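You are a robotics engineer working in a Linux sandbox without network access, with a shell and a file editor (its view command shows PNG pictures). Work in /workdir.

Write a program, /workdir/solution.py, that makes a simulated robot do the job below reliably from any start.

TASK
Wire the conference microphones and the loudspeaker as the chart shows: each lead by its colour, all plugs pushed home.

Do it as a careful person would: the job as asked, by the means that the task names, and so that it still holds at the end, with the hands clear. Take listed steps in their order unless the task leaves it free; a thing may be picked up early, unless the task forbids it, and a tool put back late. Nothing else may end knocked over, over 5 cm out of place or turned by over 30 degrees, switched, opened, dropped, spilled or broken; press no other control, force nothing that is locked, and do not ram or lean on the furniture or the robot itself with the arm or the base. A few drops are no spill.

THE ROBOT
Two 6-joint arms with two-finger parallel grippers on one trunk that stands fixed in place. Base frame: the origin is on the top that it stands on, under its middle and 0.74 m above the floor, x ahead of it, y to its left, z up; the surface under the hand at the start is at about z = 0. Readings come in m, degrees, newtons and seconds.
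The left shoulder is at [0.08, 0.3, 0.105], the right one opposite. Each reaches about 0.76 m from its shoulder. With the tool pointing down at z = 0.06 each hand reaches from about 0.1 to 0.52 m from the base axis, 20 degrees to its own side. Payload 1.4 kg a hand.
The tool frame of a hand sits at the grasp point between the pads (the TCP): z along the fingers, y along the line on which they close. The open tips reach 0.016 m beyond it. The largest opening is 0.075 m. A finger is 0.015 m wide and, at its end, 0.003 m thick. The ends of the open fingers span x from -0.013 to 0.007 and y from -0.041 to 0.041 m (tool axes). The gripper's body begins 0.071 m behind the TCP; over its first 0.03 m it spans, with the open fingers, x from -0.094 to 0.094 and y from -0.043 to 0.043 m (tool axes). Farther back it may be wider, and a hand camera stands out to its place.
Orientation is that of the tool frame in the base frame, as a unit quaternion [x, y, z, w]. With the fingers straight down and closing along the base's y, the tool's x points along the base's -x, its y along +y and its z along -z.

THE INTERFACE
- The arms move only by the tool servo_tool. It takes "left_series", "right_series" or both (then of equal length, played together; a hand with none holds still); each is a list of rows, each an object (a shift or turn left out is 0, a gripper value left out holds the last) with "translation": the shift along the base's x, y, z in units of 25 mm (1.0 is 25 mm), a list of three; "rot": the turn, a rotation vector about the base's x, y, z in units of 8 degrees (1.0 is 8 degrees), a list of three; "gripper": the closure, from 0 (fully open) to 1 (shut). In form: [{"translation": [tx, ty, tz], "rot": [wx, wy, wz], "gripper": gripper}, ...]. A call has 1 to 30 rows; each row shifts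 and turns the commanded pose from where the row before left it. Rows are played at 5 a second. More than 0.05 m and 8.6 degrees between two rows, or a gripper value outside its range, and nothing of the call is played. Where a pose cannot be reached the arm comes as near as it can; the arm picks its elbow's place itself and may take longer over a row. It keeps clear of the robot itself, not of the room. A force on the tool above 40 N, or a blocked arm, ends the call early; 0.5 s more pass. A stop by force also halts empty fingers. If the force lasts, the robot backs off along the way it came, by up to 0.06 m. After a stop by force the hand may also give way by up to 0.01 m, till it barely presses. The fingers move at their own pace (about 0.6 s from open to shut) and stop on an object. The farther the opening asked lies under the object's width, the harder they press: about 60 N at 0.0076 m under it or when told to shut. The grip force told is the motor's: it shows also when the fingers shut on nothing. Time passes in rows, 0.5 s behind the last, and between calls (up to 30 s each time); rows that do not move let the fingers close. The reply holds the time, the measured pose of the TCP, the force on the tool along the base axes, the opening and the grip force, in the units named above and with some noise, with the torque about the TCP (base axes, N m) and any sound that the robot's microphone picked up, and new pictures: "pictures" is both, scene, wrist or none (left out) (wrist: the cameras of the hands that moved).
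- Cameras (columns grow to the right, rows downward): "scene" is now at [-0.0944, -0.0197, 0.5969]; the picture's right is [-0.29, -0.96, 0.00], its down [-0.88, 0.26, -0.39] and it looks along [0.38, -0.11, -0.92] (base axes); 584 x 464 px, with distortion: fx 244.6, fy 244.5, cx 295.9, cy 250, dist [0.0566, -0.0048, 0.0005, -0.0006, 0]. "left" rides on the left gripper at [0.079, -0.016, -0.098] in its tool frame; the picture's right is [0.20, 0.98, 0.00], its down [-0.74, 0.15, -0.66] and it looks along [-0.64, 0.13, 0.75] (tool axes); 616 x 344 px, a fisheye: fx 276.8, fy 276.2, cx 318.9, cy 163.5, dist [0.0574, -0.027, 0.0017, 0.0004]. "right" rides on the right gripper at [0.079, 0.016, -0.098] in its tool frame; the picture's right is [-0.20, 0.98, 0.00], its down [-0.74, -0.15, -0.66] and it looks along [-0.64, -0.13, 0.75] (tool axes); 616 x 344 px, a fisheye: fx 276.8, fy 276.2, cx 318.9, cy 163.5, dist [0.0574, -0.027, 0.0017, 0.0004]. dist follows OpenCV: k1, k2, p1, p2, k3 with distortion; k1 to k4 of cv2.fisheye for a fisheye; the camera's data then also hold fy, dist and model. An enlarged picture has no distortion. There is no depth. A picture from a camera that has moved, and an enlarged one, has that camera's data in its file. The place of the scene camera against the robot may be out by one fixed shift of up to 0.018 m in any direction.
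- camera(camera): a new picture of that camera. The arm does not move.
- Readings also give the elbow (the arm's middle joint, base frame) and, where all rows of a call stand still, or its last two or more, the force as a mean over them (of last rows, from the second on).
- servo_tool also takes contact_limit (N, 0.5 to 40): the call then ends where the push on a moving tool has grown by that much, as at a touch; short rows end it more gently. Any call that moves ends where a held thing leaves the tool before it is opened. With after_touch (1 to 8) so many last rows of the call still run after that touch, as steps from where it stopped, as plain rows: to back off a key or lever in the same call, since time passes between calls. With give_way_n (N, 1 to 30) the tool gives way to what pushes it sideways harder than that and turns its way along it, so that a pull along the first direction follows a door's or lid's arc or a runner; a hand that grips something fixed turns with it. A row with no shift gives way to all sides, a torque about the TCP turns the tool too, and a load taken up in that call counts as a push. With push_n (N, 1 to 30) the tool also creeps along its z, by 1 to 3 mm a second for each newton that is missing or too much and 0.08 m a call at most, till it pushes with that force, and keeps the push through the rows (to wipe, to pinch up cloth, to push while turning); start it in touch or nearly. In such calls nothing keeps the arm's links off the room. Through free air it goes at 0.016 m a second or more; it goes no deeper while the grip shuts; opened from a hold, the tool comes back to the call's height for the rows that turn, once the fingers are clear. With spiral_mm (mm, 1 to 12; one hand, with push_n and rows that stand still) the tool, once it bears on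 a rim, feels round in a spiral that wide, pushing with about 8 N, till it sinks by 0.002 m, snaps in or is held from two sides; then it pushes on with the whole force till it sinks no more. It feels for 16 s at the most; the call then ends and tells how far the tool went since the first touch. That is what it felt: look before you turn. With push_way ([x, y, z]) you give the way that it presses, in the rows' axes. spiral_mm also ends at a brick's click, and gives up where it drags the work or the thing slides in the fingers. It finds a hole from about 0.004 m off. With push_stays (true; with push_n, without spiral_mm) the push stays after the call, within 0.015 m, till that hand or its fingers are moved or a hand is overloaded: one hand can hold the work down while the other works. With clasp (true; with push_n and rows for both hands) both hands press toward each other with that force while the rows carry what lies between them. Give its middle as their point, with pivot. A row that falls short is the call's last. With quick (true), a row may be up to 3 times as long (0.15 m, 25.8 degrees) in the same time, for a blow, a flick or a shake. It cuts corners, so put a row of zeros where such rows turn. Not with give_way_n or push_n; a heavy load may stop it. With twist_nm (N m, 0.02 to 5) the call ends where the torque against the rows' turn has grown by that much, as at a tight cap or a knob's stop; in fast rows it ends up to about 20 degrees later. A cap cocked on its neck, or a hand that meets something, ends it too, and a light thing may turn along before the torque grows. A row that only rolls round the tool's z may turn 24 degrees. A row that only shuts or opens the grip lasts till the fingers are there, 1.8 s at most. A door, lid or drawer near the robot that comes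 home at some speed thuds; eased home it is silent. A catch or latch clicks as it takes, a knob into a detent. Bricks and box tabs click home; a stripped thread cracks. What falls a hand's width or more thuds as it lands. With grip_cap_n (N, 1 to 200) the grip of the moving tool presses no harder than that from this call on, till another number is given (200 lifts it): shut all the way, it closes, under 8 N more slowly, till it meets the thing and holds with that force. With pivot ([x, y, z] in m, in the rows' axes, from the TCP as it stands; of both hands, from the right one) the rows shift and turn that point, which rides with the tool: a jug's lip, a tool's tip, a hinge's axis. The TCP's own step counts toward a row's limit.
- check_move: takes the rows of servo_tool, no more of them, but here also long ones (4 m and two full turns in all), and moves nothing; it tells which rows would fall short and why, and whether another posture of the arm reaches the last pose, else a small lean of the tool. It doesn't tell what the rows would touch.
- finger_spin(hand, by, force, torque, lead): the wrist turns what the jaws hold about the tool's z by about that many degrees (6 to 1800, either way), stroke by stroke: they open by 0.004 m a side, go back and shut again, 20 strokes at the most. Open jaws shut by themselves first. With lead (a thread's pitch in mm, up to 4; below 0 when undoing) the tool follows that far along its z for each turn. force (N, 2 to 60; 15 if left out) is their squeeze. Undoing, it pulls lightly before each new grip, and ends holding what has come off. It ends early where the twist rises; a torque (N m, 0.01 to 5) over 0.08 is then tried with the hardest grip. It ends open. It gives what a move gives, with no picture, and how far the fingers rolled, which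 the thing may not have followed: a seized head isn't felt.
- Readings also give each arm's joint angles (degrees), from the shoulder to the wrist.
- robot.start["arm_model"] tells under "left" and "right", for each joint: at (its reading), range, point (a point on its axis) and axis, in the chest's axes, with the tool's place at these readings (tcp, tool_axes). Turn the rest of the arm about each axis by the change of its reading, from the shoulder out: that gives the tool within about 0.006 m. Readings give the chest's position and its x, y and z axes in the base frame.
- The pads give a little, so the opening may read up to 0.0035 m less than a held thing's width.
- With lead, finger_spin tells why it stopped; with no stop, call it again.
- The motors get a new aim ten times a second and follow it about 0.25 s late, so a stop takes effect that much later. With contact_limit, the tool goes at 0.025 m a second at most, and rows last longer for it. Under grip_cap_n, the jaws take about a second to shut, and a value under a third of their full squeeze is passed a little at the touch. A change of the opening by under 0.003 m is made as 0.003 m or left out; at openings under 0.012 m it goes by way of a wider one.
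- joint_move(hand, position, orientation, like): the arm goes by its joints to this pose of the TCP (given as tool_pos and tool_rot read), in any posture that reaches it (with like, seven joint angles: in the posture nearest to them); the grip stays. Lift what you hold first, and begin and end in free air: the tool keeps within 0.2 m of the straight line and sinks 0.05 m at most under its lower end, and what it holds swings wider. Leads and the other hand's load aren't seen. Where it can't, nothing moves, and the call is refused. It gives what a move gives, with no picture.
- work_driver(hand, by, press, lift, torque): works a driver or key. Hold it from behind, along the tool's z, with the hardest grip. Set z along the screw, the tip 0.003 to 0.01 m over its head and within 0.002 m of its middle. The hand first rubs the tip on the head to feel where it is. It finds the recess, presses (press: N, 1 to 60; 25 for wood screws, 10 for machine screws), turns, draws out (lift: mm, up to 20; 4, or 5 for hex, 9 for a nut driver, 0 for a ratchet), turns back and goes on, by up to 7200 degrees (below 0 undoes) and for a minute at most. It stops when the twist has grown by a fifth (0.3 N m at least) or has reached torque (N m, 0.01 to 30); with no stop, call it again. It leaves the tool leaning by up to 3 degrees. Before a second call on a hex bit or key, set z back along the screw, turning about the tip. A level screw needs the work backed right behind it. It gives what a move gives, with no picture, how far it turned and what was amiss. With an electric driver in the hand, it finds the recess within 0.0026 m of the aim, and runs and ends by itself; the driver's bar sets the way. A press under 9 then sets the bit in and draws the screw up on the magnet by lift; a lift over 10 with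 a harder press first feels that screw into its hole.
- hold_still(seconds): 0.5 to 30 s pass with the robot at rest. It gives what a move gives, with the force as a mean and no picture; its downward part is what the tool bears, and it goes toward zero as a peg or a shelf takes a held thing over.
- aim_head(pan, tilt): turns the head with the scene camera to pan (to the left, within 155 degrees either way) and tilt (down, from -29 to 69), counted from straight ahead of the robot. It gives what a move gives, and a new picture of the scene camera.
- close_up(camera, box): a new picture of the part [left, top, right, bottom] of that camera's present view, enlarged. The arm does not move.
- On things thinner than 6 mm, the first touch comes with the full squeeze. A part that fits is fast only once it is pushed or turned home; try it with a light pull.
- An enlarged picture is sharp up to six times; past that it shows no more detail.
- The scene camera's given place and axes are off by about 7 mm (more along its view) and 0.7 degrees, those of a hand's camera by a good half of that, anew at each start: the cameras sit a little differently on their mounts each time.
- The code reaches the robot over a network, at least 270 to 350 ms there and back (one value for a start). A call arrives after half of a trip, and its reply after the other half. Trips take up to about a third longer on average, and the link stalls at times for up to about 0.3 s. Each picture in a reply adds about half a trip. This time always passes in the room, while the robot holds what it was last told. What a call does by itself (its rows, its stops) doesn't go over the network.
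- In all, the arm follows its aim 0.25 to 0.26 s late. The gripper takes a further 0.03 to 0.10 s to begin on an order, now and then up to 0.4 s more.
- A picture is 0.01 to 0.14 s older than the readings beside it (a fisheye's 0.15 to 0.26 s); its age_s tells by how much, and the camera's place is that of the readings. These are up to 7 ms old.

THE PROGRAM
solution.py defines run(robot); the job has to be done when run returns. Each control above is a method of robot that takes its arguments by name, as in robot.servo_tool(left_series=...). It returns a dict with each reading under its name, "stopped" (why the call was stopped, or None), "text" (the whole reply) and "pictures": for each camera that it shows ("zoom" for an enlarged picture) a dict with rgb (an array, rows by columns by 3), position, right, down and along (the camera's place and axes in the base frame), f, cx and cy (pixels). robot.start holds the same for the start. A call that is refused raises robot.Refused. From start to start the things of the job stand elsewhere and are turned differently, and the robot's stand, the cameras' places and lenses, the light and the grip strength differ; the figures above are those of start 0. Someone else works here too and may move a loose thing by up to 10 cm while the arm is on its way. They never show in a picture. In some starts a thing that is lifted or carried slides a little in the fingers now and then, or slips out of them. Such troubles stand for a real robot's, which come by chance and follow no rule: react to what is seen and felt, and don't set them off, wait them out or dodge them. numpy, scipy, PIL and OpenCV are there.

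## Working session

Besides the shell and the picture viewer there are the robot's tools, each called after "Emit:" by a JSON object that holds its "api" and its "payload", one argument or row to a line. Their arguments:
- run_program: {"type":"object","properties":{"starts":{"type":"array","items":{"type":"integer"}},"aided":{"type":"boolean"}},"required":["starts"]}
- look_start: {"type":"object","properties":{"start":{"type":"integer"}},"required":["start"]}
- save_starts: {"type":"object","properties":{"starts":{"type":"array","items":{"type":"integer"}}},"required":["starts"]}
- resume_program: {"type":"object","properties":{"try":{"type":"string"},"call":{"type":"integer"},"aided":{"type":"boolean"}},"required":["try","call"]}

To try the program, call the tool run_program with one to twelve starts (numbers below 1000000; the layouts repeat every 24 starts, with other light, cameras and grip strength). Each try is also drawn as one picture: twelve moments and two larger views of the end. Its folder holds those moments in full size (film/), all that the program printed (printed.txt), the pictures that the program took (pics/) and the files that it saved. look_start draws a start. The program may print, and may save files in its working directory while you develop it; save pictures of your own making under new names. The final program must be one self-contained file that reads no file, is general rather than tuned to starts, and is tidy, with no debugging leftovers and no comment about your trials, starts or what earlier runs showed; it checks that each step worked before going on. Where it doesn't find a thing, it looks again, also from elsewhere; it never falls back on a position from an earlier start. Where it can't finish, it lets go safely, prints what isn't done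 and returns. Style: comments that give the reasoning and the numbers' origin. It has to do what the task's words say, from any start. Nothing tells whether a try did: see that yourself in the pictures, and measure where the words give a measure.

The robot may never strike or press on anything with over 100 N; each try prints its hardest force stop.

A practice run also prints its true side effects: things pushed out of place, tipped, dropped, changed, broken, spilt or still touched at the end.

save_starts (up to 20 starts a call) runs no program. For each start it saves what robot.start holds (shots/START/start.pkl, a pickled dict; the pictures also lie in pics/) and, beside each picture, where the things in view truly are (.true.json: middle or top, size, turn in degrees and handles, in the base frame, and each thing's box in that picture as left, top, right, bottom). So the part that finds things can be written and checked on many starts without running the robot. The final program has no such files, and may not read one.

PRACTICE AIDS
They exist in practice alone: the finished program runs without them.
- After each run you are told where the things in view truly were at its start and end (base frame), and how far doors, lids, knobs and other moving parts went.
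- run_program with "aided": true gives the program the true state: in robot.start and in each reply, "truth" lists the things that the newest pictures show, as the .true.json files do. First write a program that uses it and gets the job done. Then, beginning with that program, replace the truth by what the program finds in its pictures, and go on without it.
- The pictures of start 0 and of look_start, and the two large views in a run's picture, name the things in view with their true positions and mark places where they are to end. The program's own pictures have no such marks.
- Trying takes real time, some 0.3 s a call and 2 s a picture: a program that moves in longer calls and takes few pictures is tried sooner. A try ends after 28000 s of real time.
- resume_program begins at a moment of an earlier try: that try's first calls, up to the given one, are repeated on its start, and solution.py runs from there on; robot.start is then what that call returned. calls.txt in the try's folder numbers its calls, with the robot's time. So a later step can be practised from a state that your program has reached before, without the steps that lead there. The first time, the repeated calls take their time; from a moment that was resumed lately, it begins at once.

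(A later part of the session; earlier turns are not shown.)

```bash
cd /workdir && wc -l src/*.py exp/*.py && cat build.sh && cat src/00_head.py src/10_arm.py
```

```text
   120 src/00_head.py
   145 src/10_arm.py
   142 src/20_rig.py
   100 src/30_view.py
   302 src/40_fit.py
   139 src/50_units.py
    56 src/55_chart.py
   115 src/60_bench.py
   393 src/70_plan.py
   115 src/80_sight.py
   211 src/85_hands.py
   118 src/87_plugging.py
   137 src/90_job.py
   122 exp/dbg.py
    26 exp/e10.py
    30 exp/e11.py
    11 exp/e12.py
     6 exp/e13.py
    28 exp/e14.py
    15 exp/e15.py
    50 exp/e16.py
     7 exp/e17.py
     1 exp/e18.py
     4 exp/e19.py
    25 exp/e5.py
    11 exp/e6.py
    15 exp/e7.py
    10 exp/e8.py
    24 exp/e9.py
  2478 total
#!/bin/bash
# ./build.sh            -> final solution.py
# ./build.sh a.py b.py  -> solution.py with the dev layers appended
cd /workdir
python3 - "$@" <<'P'
import sys,glob
lib='\n\n\n'.join(open(f).read().strip('\n') for f in sorted(glob.glob('src/*.py')))+'\n'
open('lib.py','w').write(lib)
s=lib+''.join('\n\n'+open(f).read() for f in sys.argv[1:])
compile(s,'solution.py','exec')
open('solution.py','w').write(s)
P
"""Wire the conference set as its chart shows.

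The plugs lie flat on the table and have to go into their sockets nose down, their wide side
running from front to back.  A hand that has picked a plug off the table cannot hold it so without
its wrist meeting the goosenecks.  So each plug is re-gripped in the air:

    1. the hand that will plug it in (the worker) picks it up from above;
    2. the other hand (the helper) takes it by the nose and gives it a quarter turn;
    3. the worker takes it again from behind, by its wide faces;
    4. the worker comes at the socket from the front, pushes the plug home and tests it.

The arms' readings are off by millimetres and degrees, and a socket leaves half a millimetre of
play.  The head camera therefore only says roughly where things are.  Each grip and each insertion
is steered by the hand's own camera, which sees the fingers and the goal in one picture.

Lengths are in metres, angles in radians, poses are 4 x 4 matrices in the base frame.
"""
import itertools
from collections import Counter
from contextlib import suppress
from copy import copy
from dataclasses import dataclass, replace

import cv2
import numpy as np
from scipy import ndimage
from scipy.optimize import least_squares
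from scipy.sparse.csgraph import dijkstra
from scipy.spatial import ConvexHull, cKDTree
from scipy.spatial.transform import Rotation

MM = 1e-3
DEG = np.pi / 180
X, Y, Z = 0, 1, 2
UP = np.array([0.0, 0.0, 1.0])
HANDS = ("left", "right")
OTHER = {"left": "right", "right": "left"}
RANDOM = np.random.default_rng(0)


class Setback(Exception):
    """A step did not work; the caller tidies up and tries again."""


# ------------------------------------------------------------------------------------------------
# Poses.  Where it makes sense these take arrays, so that many poses are worked out at once.
# ------------------------------------------------------------------------------------------------

def turn(axis, angle):
    """A turn about the X, Y or Z axis."""
    pose = np.tile(np.eye(4), np.shape(angle) + (1, 1))
    i, j = (axis + 1) % 3, (axis + 2) % 3
    pose[..., i, i] = pose[..., j, j] = np.cos(angle)
    pose[..., j, i] = np.sin(angle)
    pose[..., i, j] = -np.sin(angle)
    return pose


def shift(x=0.0, y=0.0, z=0.0):
    vector = np.stack(np.broadcast_arrays(x, y, z), -1)
    pose = np.tile(np.eye(4), vector.shape[:-1] + (1, 1))
    pose[..., :3, 3] = vector
    return pose


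def inverse(pose):
    return np.linalg.inv(pose)


def place(pose, points):
    """Points given in the frame `pose`, in the frame that `pose` is given in."""
    points = np.asarray(points, float)
    if points.ndim == 1:
        return pose[..., :3, :3] @ points + pose[..., :3, 3]
    return points @ np.swapaxes(pose[..., :3, :3], -1, -2) + pose[..., None, :3, 3]


def from_vector(vector):
    """The pose for six numbers: a shift and a rotation vector."""
    pose = shift(*vector[:3])
    pose[:3, :3] = Rotation.from_rotvec(vector[3:]).as_matrix()
    return pose


def to_vector(pose):
    return np.r_[pose[:3, 3], Rotation.from_matrix(pose[:3, :3]).as_rotvec()]


def gap(pose, other):
    """The distance and the angle between two poses."""
    vector = to_vector(inverse(pose) @ other)
    return length(vector[:3]), length(vector[3:])


def heading(pose):
    """Which way a pose's x axis points, seen from above."""
    return np.arctan2(pose[..., Y, X], pose[..., X, X])


def wrap(angle):
    return (angle + np.pi) % (2 * np.pi) - np.pi


def length(vectors):
    return np.linalg.norm(vectors, axis=-1)


def ramp(value, low, high):
    """0 at `low`, 1 at `high`, level beyond them."""
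    return np.clip((value - low) / (high - low), 0, 1)


def choices(*values):
    """All combinations of some values, as one array for each."""
    return np.array(list(itertools.product(*values)), float).T


def grid(xs, ys, zs):
    """All points with these coordinates; a single number adds no dimension."""
    return np.squeeze(np.stack(np.meshgrid(xs, ys, zs, indexing="ij"), -1))
# ------------------------------------------------------------------------------------------------
# The arms' geometry.  Lengths and joint ranges are those of robot.start["arm_model"], restated for
# six angles: base yaw, shoulder, elbow and wrist pitch, wrist sway, roll about the fingers.
# ------------------------------------------------------------------------------------------------

ARM_BASE = {"left": np.array([0.06, 0.3, 0.105]), "right": np.array([0.06, -0.3, 0.105])}
SHOULDER, UPPER_ARM, FOREARM, WRIST_LINK = 0.02, 0.264, 0.25224, 0.074
FOREARM_BEND = 13.76 * DEG
WRIST_TO_TOOL = turn(Y, np.pi) @ shift(0.044, 0, 0.1663)
JOINT_LOW = np.array([-148, -88, 20, -88, -88, -118]) * DEG  # the elbow is kept short of straight
JOINT_HIGH = np.array([148, 118, 175, 88, 88, 118]) * DEG


def links(hand, q):
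    """The frames of the six links, each with its origin on its joint's axis, and of the tool."""
    q = np.moveaxis(q, -1, 0)
    steps = [shift(*ARM_BASE[hand]) @ turn(Z, q[0]),
             shift(x=SHOULDER) @ turn(Y, q[1]),
             shift(z=UPPER_ARM) @ turn(Y, q[2] - FOREARM_BEND),
             shift(z=FOREARM) @ turn(Y, q[3] + FOREARM_BEND - np.pi),
             shift(z=-WRIST_LINK) @ turn(X, q[4]),
             turn(Z, q[5]),
             WRIST_TO_TOOL]
    return list(itertools.accumulate(steps, np.matmul))


def tool_pose(hand, q):
    return links(hand, q)[-1]


def joints_for(hand, tool):
    """The joint angles for a tool pose, elbow up.  Out of reach, the elbow comes out straight."""
    wrist = tool @ inverse(WRIST_TO_TOOL)
    x, y, z = np.moveaxis(wrist[..., :3, 3] - ARM_BASE[hand], -1, 0)
    yaw = np.arctan2(y, x)
    axes = turn(Z, -yaw) @ wrist
    pitch = np.arctan2(axes[..., X, Z], axes[..., Z, Z])
    sway = np.arcsin(np.clip(-axes[..., Y, Z], -1, 1))
    roll = np.arctan2(axes[..., Y, X], axes[..., Y, Y])
    out = np.hypot(x, y) - SHOULDER + WRIST_LINK * np.sin(pitch)
    up = z + WRIST_LINK * np.cos(pitch)
    cosine = (out ** 2 + up ** 2 - UPPER_ARM ** 2 - FOREARM ** 2) / (2 * UPPER_ARM * FOREARM)
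    bend = np.arccos(np.clip(cosine, -1, 1))
    shoulder = np.arctan2(out, up) - np.arctan2(FOREARM * np.sin(bend),
                                                UPPER_ARM + FOREARM * np.cos(bend))
    elbow = bend + FOREARM_BEND
    return np.stack([yaw, shoulder, elbow, wrap(pitch + np.pi - shoulder - elbow), sway, roll], -1)


def joint_room(q):
    """How far the nearest joint is from the end of its range."""
    return np.minimum(q - JOINT_LOW, JOINT_HIGH - q).min(-1)


def nearest_joints(hand, tool):
    """Joint angles for a tool pose; near the end of a joint's range the tool may have to lean."""
    low, high = JOINT_LOW + 2 * DEG, JOINT_HIGH - 2 * DEG
    result = least_squares(lambda q: to_vector(inverse(tool) @ tool_pose(hand, q))
                           / np.repeat([3 * MM, 15 * DEG], 3),
                           np.clip(joints_for(hand, tool), low, high), bounds=(low, high))
    if length(result.fun) > 1:
        raise Setback(f"the {hand} arm does not reach")
    return result.x


def jacobian(hand, q, point):
    """How a point that rides on the tool shifts (3 rows) and turns (3 rows) with each joint."""
    frames = np.array(links(hand, q)[:6])
    axes = frames[range(6), :3, [Z, Y, Y, Y, X, Z]]
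    return np.hstack([np.cross(axes, point - frames[:, :3, 3]), axes]).T


# The arm's bulk as balls (x, y, z, radius in mm) by link: the hand from the robot's description,
# the rest as measured in the head camera's pictures.
ARM_BALLS = {
    0: [(0, 0, 0, 60)],
    1: [(0, 0, z, 48) for z in (60, 130, 200, 264)],
    2: [(-35, 0, 60, 48), (-30, 0, 110, 42), (-20, 0, 160, 40), (-10, 0, 210, 40)],
    3: [(0, 0, 0, 46), (35, 0, -35, 36), (38, 0, -74, 38)],
}
HAND_BALLS = np.array([(-44, 0, -166, 38), (-44, 0, -125, 36), (87, 0, -107, 32), (50, 0, -115, 16),
                       (15, 0, -120, 18), (-85, -20, -72, 20), (-85, 20, -72, 20)]
                      + [(x, y, -88, 22) for x in (-76, -44, -12) for y in (-25, 25)]) * MM
# A finger is a wedge; y counts outward from its pad.  Its edge on the camera's side runs along the
# tool's z, the other slants back at 45 degrees.
FINGER_BALLS = np.array([(3, 1.5, 14, 2), (-4, 1.5, 14, 2), (2, 2.5, 7, 3), (-9, 2.5, 7, 3),
                         (1, 4, -3, 4.5), (-17, 4, -3, 4.5), (0, 5, -16, 6), (-14, 5, -16, 6),
                         (-28, 5, -16, 6), (-4, 6, -34, 10), (-38, 6, -32, 10), (-8, 9, -56, 14),
                         (-48, 9, -50, 14), (-66, 10, -66, 14)]) * MM
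FINGER_CORNERS = np.array([(x, y, z) for xs, ys, z in (((-5, 5), (0, 3), 16),
                                                       ((-80, 7), (0, 24), -71))
                           for x in xs for y in ys]) * MM
NO_LOAD = np.zeros((0, 4))


def fingers(points, opening):
    """Points on one finger, as they lie on each of the two in the tool frame."""
    return [(points[:, :3] + [0, opening / 2, 0]) * [1, side, 1] for side in (1, -1)]


def hand_balls(opening, load=NO_LOAD):
    """The centres (in the tool frame) and radii of the balls for a hand and what it holds."""
    balls = np.vstack([HAND_BALLS, load] + [np.c_[finger, FINGER_BALLS[:, 3]]
                                            for finger in fingers(FINGER_BALLS, opening)])
    return balls[:, :3], balls[:, 3]


def arm_balls(hand, q, opening, load=NO_LOAD):
    """The same for a whole arm, in the base frame."""
    frames = links(hand, q)
    groups = [(frames[link], np.array(balls)[:, :3] * MM, np.array(balls)[:, 3] * MM)
              for link, balls in ARM_BALLS.items()] + [(frames[-1], *hand_balls(opening, load))]
    return (np.concatenate([place(frame, centres) for frame, centres, _ in groups], -2),
            np.concatenate([radii for _, _, radii in groups]))


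def line_distance(points, start, end):
    """How far points lie from the stretch between two others."""
    start, way = start[..., None, :], (end - start)[..., None, :]
    share = np.clip(((points - start) * way).sum(-1) / (way ** 2).sum(-1), 0, 1)
    return length(points - start - share[..., None] * way)


def line_clearance(tool, start, end):
    """How far a gripper's body and its camera keep from the stretch between two points."""
    return (line_distance(place(tool, HAND_BALLS[:, :3]), start, end) - HAND_BALLS[:, 3]).min(-1)


def foot_clearance(hand, tool):
    """The robot keeps a hand 0.075 m from the axis of its own arm's foot."""
    return line_clearance(tool, ARM_BASE[hand] * [1, 1, 0], ARM_BASE[hand]) - 0.075


def ball_clearance(balls, others):
    """The narrowest gap between two sets of balls."""
    (a, a_radii), (b, b_radii) = balls, others
    square = ((a ** 2).sum(-1)[..., :, None] + (b ** 2).sum(-1)[..., None, :]
              - 2 * a @ np.swapaxes(b, -1, -2))
    return (np.sqrt(np.abs(square)) - a_radii[..., :, None] - b_radii[..., None, :]).min((-1, -2))


def box_distance(points, pose, half):
    """How far points lie outside a box (below 0: inside)."""
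    beyond = np.abs(place(inverse(pose), points)) - half
    return length(np.maximum(beyond, 0)) + np.minimum(beyond.max(-1), 0)
```

```bash
cd /workdir && cat src/20_rig.py src/30_view.py
```

```text
# ------------------------------------------------------------------------------------------------
# Driving the arms
# ------------------------------------------------------------------------------------------------

FULL_OPENING = 0.075
ROW_SHIFT, ROW_TURN = 0.025, 8 * DEG  # the units of servo_tool's rows
LONGEST_ROW = (0.048, 8.4 * DEG)
# Measured on the arms: a sliding joint trails its command by this much, through friction ...
JOINT_LAG = np.array([0.45, 1.35, 1.05, 1.05, 1.25, 0.75]) * DEG
# ... and a blocked one presses with this many N m for each radian that the command lies ahead.
JOINT_STIFFNESS = np.array([80, 80, 80, 10, 10, 10])


class Rig:
    """The robot with its latest readings, and the joint angles that each arm was last told."""

    def __init__(self, robot):
        self.robot = robot
        self.reading = robot.start
        self.cameras = dict(robot.start["pictures"])
        self.told = {hand: self.joints(hand) for hand in HANDS}
        self.snaps = 0  # how many have been heard
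        self.lag = dict.fromkeys(HANDS, JOINT_LAG)
        self.load = {hand: NO_LOAD for hand in HANDS}  # balls in the tool frame
        self.mount = {hand: inverse(self.tool(hand)) @ View(self.cameras[hand]).pose
                      for hand in HANDS}  # the hand cameras' poses in their tool frames

    def call(self, control, **arguments):
        try:
            reply = getattr(self.robot, control)(**arguments)
        except self.robot.Refused as refusal:
            raise Setback(f"{control} was refused: {refusal}") from refusal
        if "left_tool_pos" in reply:
            self.reading = reply
        self.cameras.update(reply["pictures"])
        self.snaps += any(sound in str(reply.get("heard")) for sound in ("snap", "click"))
        return reply

    def tool(self, hand):
        pose = shift(*self.reading[hand + "_tool_pos"])
        pose[:3, :3] = Rotation.from_quat(self.reading[hand + "_tool_rot"]).as_matrix()
        return pose

    def joints(self, hand):
        """Worked out from the tool's pose, which is read more finely than the angles are."""
        return joints_for(hand, self.tool(hand))

    def opening(self, hand):
        return self.reading[hand + "_opening"]

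    def touches(self, hand):
        """In free air, the joints' friction shows as up to some 8 N."""
        return length(self.reading[hand + "_force"]) > 10

    def balls(self, hand, q=None):
        """An arm's bulk with what it holds, as it stands or at other joint angles."""
        q = self.joints(hand) if q is None else q
        return arm_balls(hand, q, self.opening(hand), self.load[hand])

    def finger_solids(self, hand, tool=None):
        tool = self.tool(hand) if tool is None else tool
        return [place(tool, finger) for finger in fingers(FINGER_CORNERS, self.opening(hand))]

    def play(self, hand, commands, opening=None, **options):
        """Send joint angles, a row for each (more where one would be too long)."""
        poses = [tool_pose(hand, self.told[hand])]
        for q in np.clip(commands, JOINT_LOW, JOINT_HIGH):
            for count in itertools.count(2):
                steps = tool_pose(hand, np.linspace(self.told[hand], q, count))
                if np.all(np.array([gap(a, b) for a, b in zip(steps, steps[1:])]) < LONGEST_ROW):
                    break
            poses += list(steps[1:])
            self.told[hand] = q
        rows = [{"translation": ((b - a)[:3, 3] / ROW_SHIFT).tolist(),
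                 "rot": (to_vector(b @ inverse(a))[3:] / ROW_TURN).tolist()}
                for a, b in zip(poses, poses[1:])]
        if opening is not None:
            rows[0]["gripper"] = 1 - opening / FULL_OPENING
        for first in range(0, len(rows), 30):
            reply = self.call("servo_tool", **{hand + "_series": rows[first:first + 30]}, **options)
            if reply["stopped"]:
                self.told[hand] = self.joints(hand)
                raise Setback(reply["stopped"])

    def ways(self, hand, path):
        """Which way (-1, 0, 1) each joint turns in each step of a path."""
        steps = np.diff(np.vstack([self.joints(hand), path]), axis=0)
        return np.where(np.abs(steps) > 0.01 * DEG, np.sign(steps), 0)

    def follow(self, hand, path, opening=None):
        """Move through free air along a path of joint angles, a row for each.

        Each joint's command leads by its lag.  At the end the lead is taken back: the joint stays
        where friction holds it, without creeping on.  What is then still missing corrects the lag,
        and the record of what the arm was told, which drifts as the rows add up.
        """
        ways = self.ways(hand, path)
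        commands = path + ways * self.lag[hand]
        self.play(hand, [*commands, commands[-1], commands[-1], path[-1]], opening)
        missing = (path[-1] - self.joints(hand)) * (not self.touches(hand))
        self.told[hand] = self.told[hand] - 0.4 * np.clip(missing, -2 * DEG, 2 * DEG)
        lag = self.lag[hand] + 0.4 * ways[-1] * np.clip(missing, -0.3 * DEG, 0.3 * DEG)
        self.lag[hand] = np.clip(lag, 0.4 * JOINT_LAG, 1.6 * JOINT_LAG)

    def glide(self, hand, goal, pace=0.012, opening=None):
        """Take the tool straight to a pose, by `pace` metres a row at most."""
        start = self.tool(hand)
        vector = to_vector(inverse(start) @ tool_pose(hand, nearest_joints(hand, goal)))
        count = int(max(length(vector[:3]) / pace, length(vector[3:]) / (5 * DEG))) + 1
        tools = np.array([start @ from_vector(vector * (k + 1) / count) for k in range(count)])
        self.follow(hand, np.clip(joints_for(hand, tools), JOINT_LOW, JOINT_HIGH), opening)

    def grip(self, hand, opening):
        """Open or shut the fingers; gives the opening that they come to."""
        self.play(hand, [self.told[hand]] * 2, opening)
        return self.opening(hand)

    def stroke(self, hand, tools, point, forces):
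        """Move through tool poses, a row for each, while a point on the tool presses with forces."""
        path = joints_for(hand, tools)
        commands = path + self.ways(hand, path) * self.lag[hand]
        commands += [force_lead(hand, q, point, force) for q, force in zip(path, forces)]
        self.play(hand, [*commands, commands[-1], commands[-1]])

    def press(self, hand, point, force):
        """Press with a point on the tool, from wherever it stands."""
        q = self.joints(hand)
        goal = q + force_lead(hand, q, point, force)
        self.play(hand, [(self.told[hand] + goal) / 2, goal, goal])


def force_lead(hand, q, point, force):
    """How far the joints' commands must lie ahead for a point (tool frame) to exert a force."""
    return force @ jacobian(hand, q, place(tool_pose(hand, q), point))[:3] / JOINT_STIFFNESS


def joint_line(hand, start, goal, pace=0.03, pace_angle=7 * DEG):
    """Even steps from one set of joint angles to another, without the first."""
    probe = tool_pose(hand, np.linspace(start, goal, 9))
    distance = length(np.diff(probe[:, :3, 3], axis=0)).sum()
    count = int(max(distance / pace, np.abs(goal - start).max() / pace_angle)) + 1
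    return np.linspace(start, goal, count + 1)[1:]
# ------------------------------------------------------------------------------------------------
# Pictures
# ------------------------------------------------------------------------------------------------

class View:
    """A picture with its camera's pose (x right, y down, z ahead), corrected by `fix`."""

    def __init__(self, picture, fix=np.eye(4)):
        self.rgb = np.asarray(picture["rgb"], np.float32)
        self.focus = picture["f"]
        self.centre = np.array([picture["cx"], picture["cy"]])
        self.size = np.array(self.rgb.shape[1::-1])
        self.bulge = np.ravel(picture.get("dist", (0, 0)))[:2]
        pose = shift(*picture["position"])
        pose[:3, :3] = np.column_stack([picture[axis] for axis in ("right", "down", "along")])
        self.pose = fix @ pose
        self.eye = self.pose[:3, 3]
        self.from_base = inverse(self.pose)

    def pixels(self, points):
        local = place(self.from_base, points)
        flat = local[..., :2] / np.maximum(local[..., 2:], 0.01)
        square = np.minimum((flat ** 2).sum(-1, keepdims=True), 4)
        return self.centre + self.focus * flat * np.polyval([*self.bulge[::-1], 1], square)

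    def rays(self, pixels):
        flat = (np.asarray(pixels) - self.centre) / self.focus
        rays = np.concatenate([flat, np.ones_like(flat[..., :1])], -1) @ self.pose[:3, :3].T
        return rays / length(rays)[..., None]

    def at_height(self, pixels, height):
        rays = self.rays(pixels)
        return self.eye + rays * (height - self.eye[Z]) / np.minimum(rays[..., 2:], -0.01)

    def scale(self, point):
        """Pixels to the metre at a point."""
        return self.focus / max(place(self.from_base, point)[Z], 0.01)

    def shows(self, pixels, border=2):
        return ((pixels >= border) & (pixels < self.size - border)).all(-1)


def sample(image, pixels):
    """An image's values at any array of pixel positions."""
    grid = np.asarray(pixels, np.float32).reshape(len(pixels), -1, 2)
    values = cv2.remap(image, grid, None, cv2.INTER_LINEAR, borderMode=cv2.BORDER_REPLICATE)
    return values.reshape(pixels.shape[:-1] + image.shape[2:])


def head_view(rig, point, radius, fix=np.eye(4)):
    """An enlarged picture of the head camera that shows `radius` metres round a point."""
    wide = View(rig.cameras["scene"], fix)
    half = np.clip(radius * wide.scale(point), 20, 0.45 * wide.size[Y])
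    middle = np.clip(wide.pixels(point), half, wide.size - half)
    box = np.r_[middle - half, middle + half].tolist()
    return View(rig.call("close_up", camera="scene", box=box)["pictures"]["zoom"], fix)


def hand_view(rig, hand, spread, rise=0.0):
    """An enlarged picture of a hand's camera, reaching `spread` radians to each side.

    The fingertips are about in its middle; `rise` shifts it toward where they point.
    """
    wide = View(rig.cameras[hand])
    half = min(spread * wide.focus, wide.size[Y] / 2 - 2)
    middle = np.clip(wide.centre - [0, rise * wide.focus], half, wide.size - half)
    box = np.r_[middle - half, middle + half].tolist()
    picture = rig.call("close_up", camera=hand, box=box)["pictures"]["zoom"]
    return View(picture, rig.tool(hand) @ rig.mount[hand] @ inverse(View(picture).pose))


FINGERTIP = np.array([[4.5, 1.7, 16.0]]) * MM  # the point of a finger that its camera sees foremost


def fingertip_pixels(view, backdrop):
    """The two fingertips, as what has come dark into the view since `backdrop`; right one first."""
    ratio = cv2.GaussianBlur((view.rgb.sum(2) + 9) / (backdrop.rgb.sum(2) + 9), (0, 0), 1.0)
    ratio /= np.median(ratio[:len(ratio) // 4])  # no finger comes here: it shows the exposure
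    labels, _ = ndimage.label(ndimage.binary_opening(ratio < 0.75, iterations=2))
    sizes = np.bincount(labels.ravel())[1:]
    tips = []
    for label in np.argsort(-sizes)[:2] + 1:
        rows, columns = np.nonzero(labels == label)
        width = np.sum(rows == rows.min() + 30)  # some 2.5 mm down, a tip is 2 to 3 mm wide
        if len(rows) > 5000 and rows.min() > 0 and 12 < width < 60:
            tips.append((columns[rows < rows.min() + 8].mean(), rows.min()))
    return np.array(sorted(tips, reverse=True)) if len(tips) == 2 else None


def fit_mount(sightings):
    """The hand camera's error that explains where the fingertips were seen at some openings."""
    def misfit(vector):
        unfix = inverse(from_vector(vector))
        pixels = [view.pixels(place(tool @ unfix, np.vstack(fingers(FINGERTIP, opening)))) - tips
                  for view, tool, opening, tips in sightings]
        # The robot's description puts the error at some 4 mm and 0.4 degrees.
        return np.r_[np.ravel(pixels), vector[:3] / (4 * MM), vector[3:] / (0.4 * DEG)]

    result = least_squares(misfit, np.zeros(6), x_scale=MM)
    return from_vector(result.x) if np.abs(result.fun).max() < 5 else None
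```

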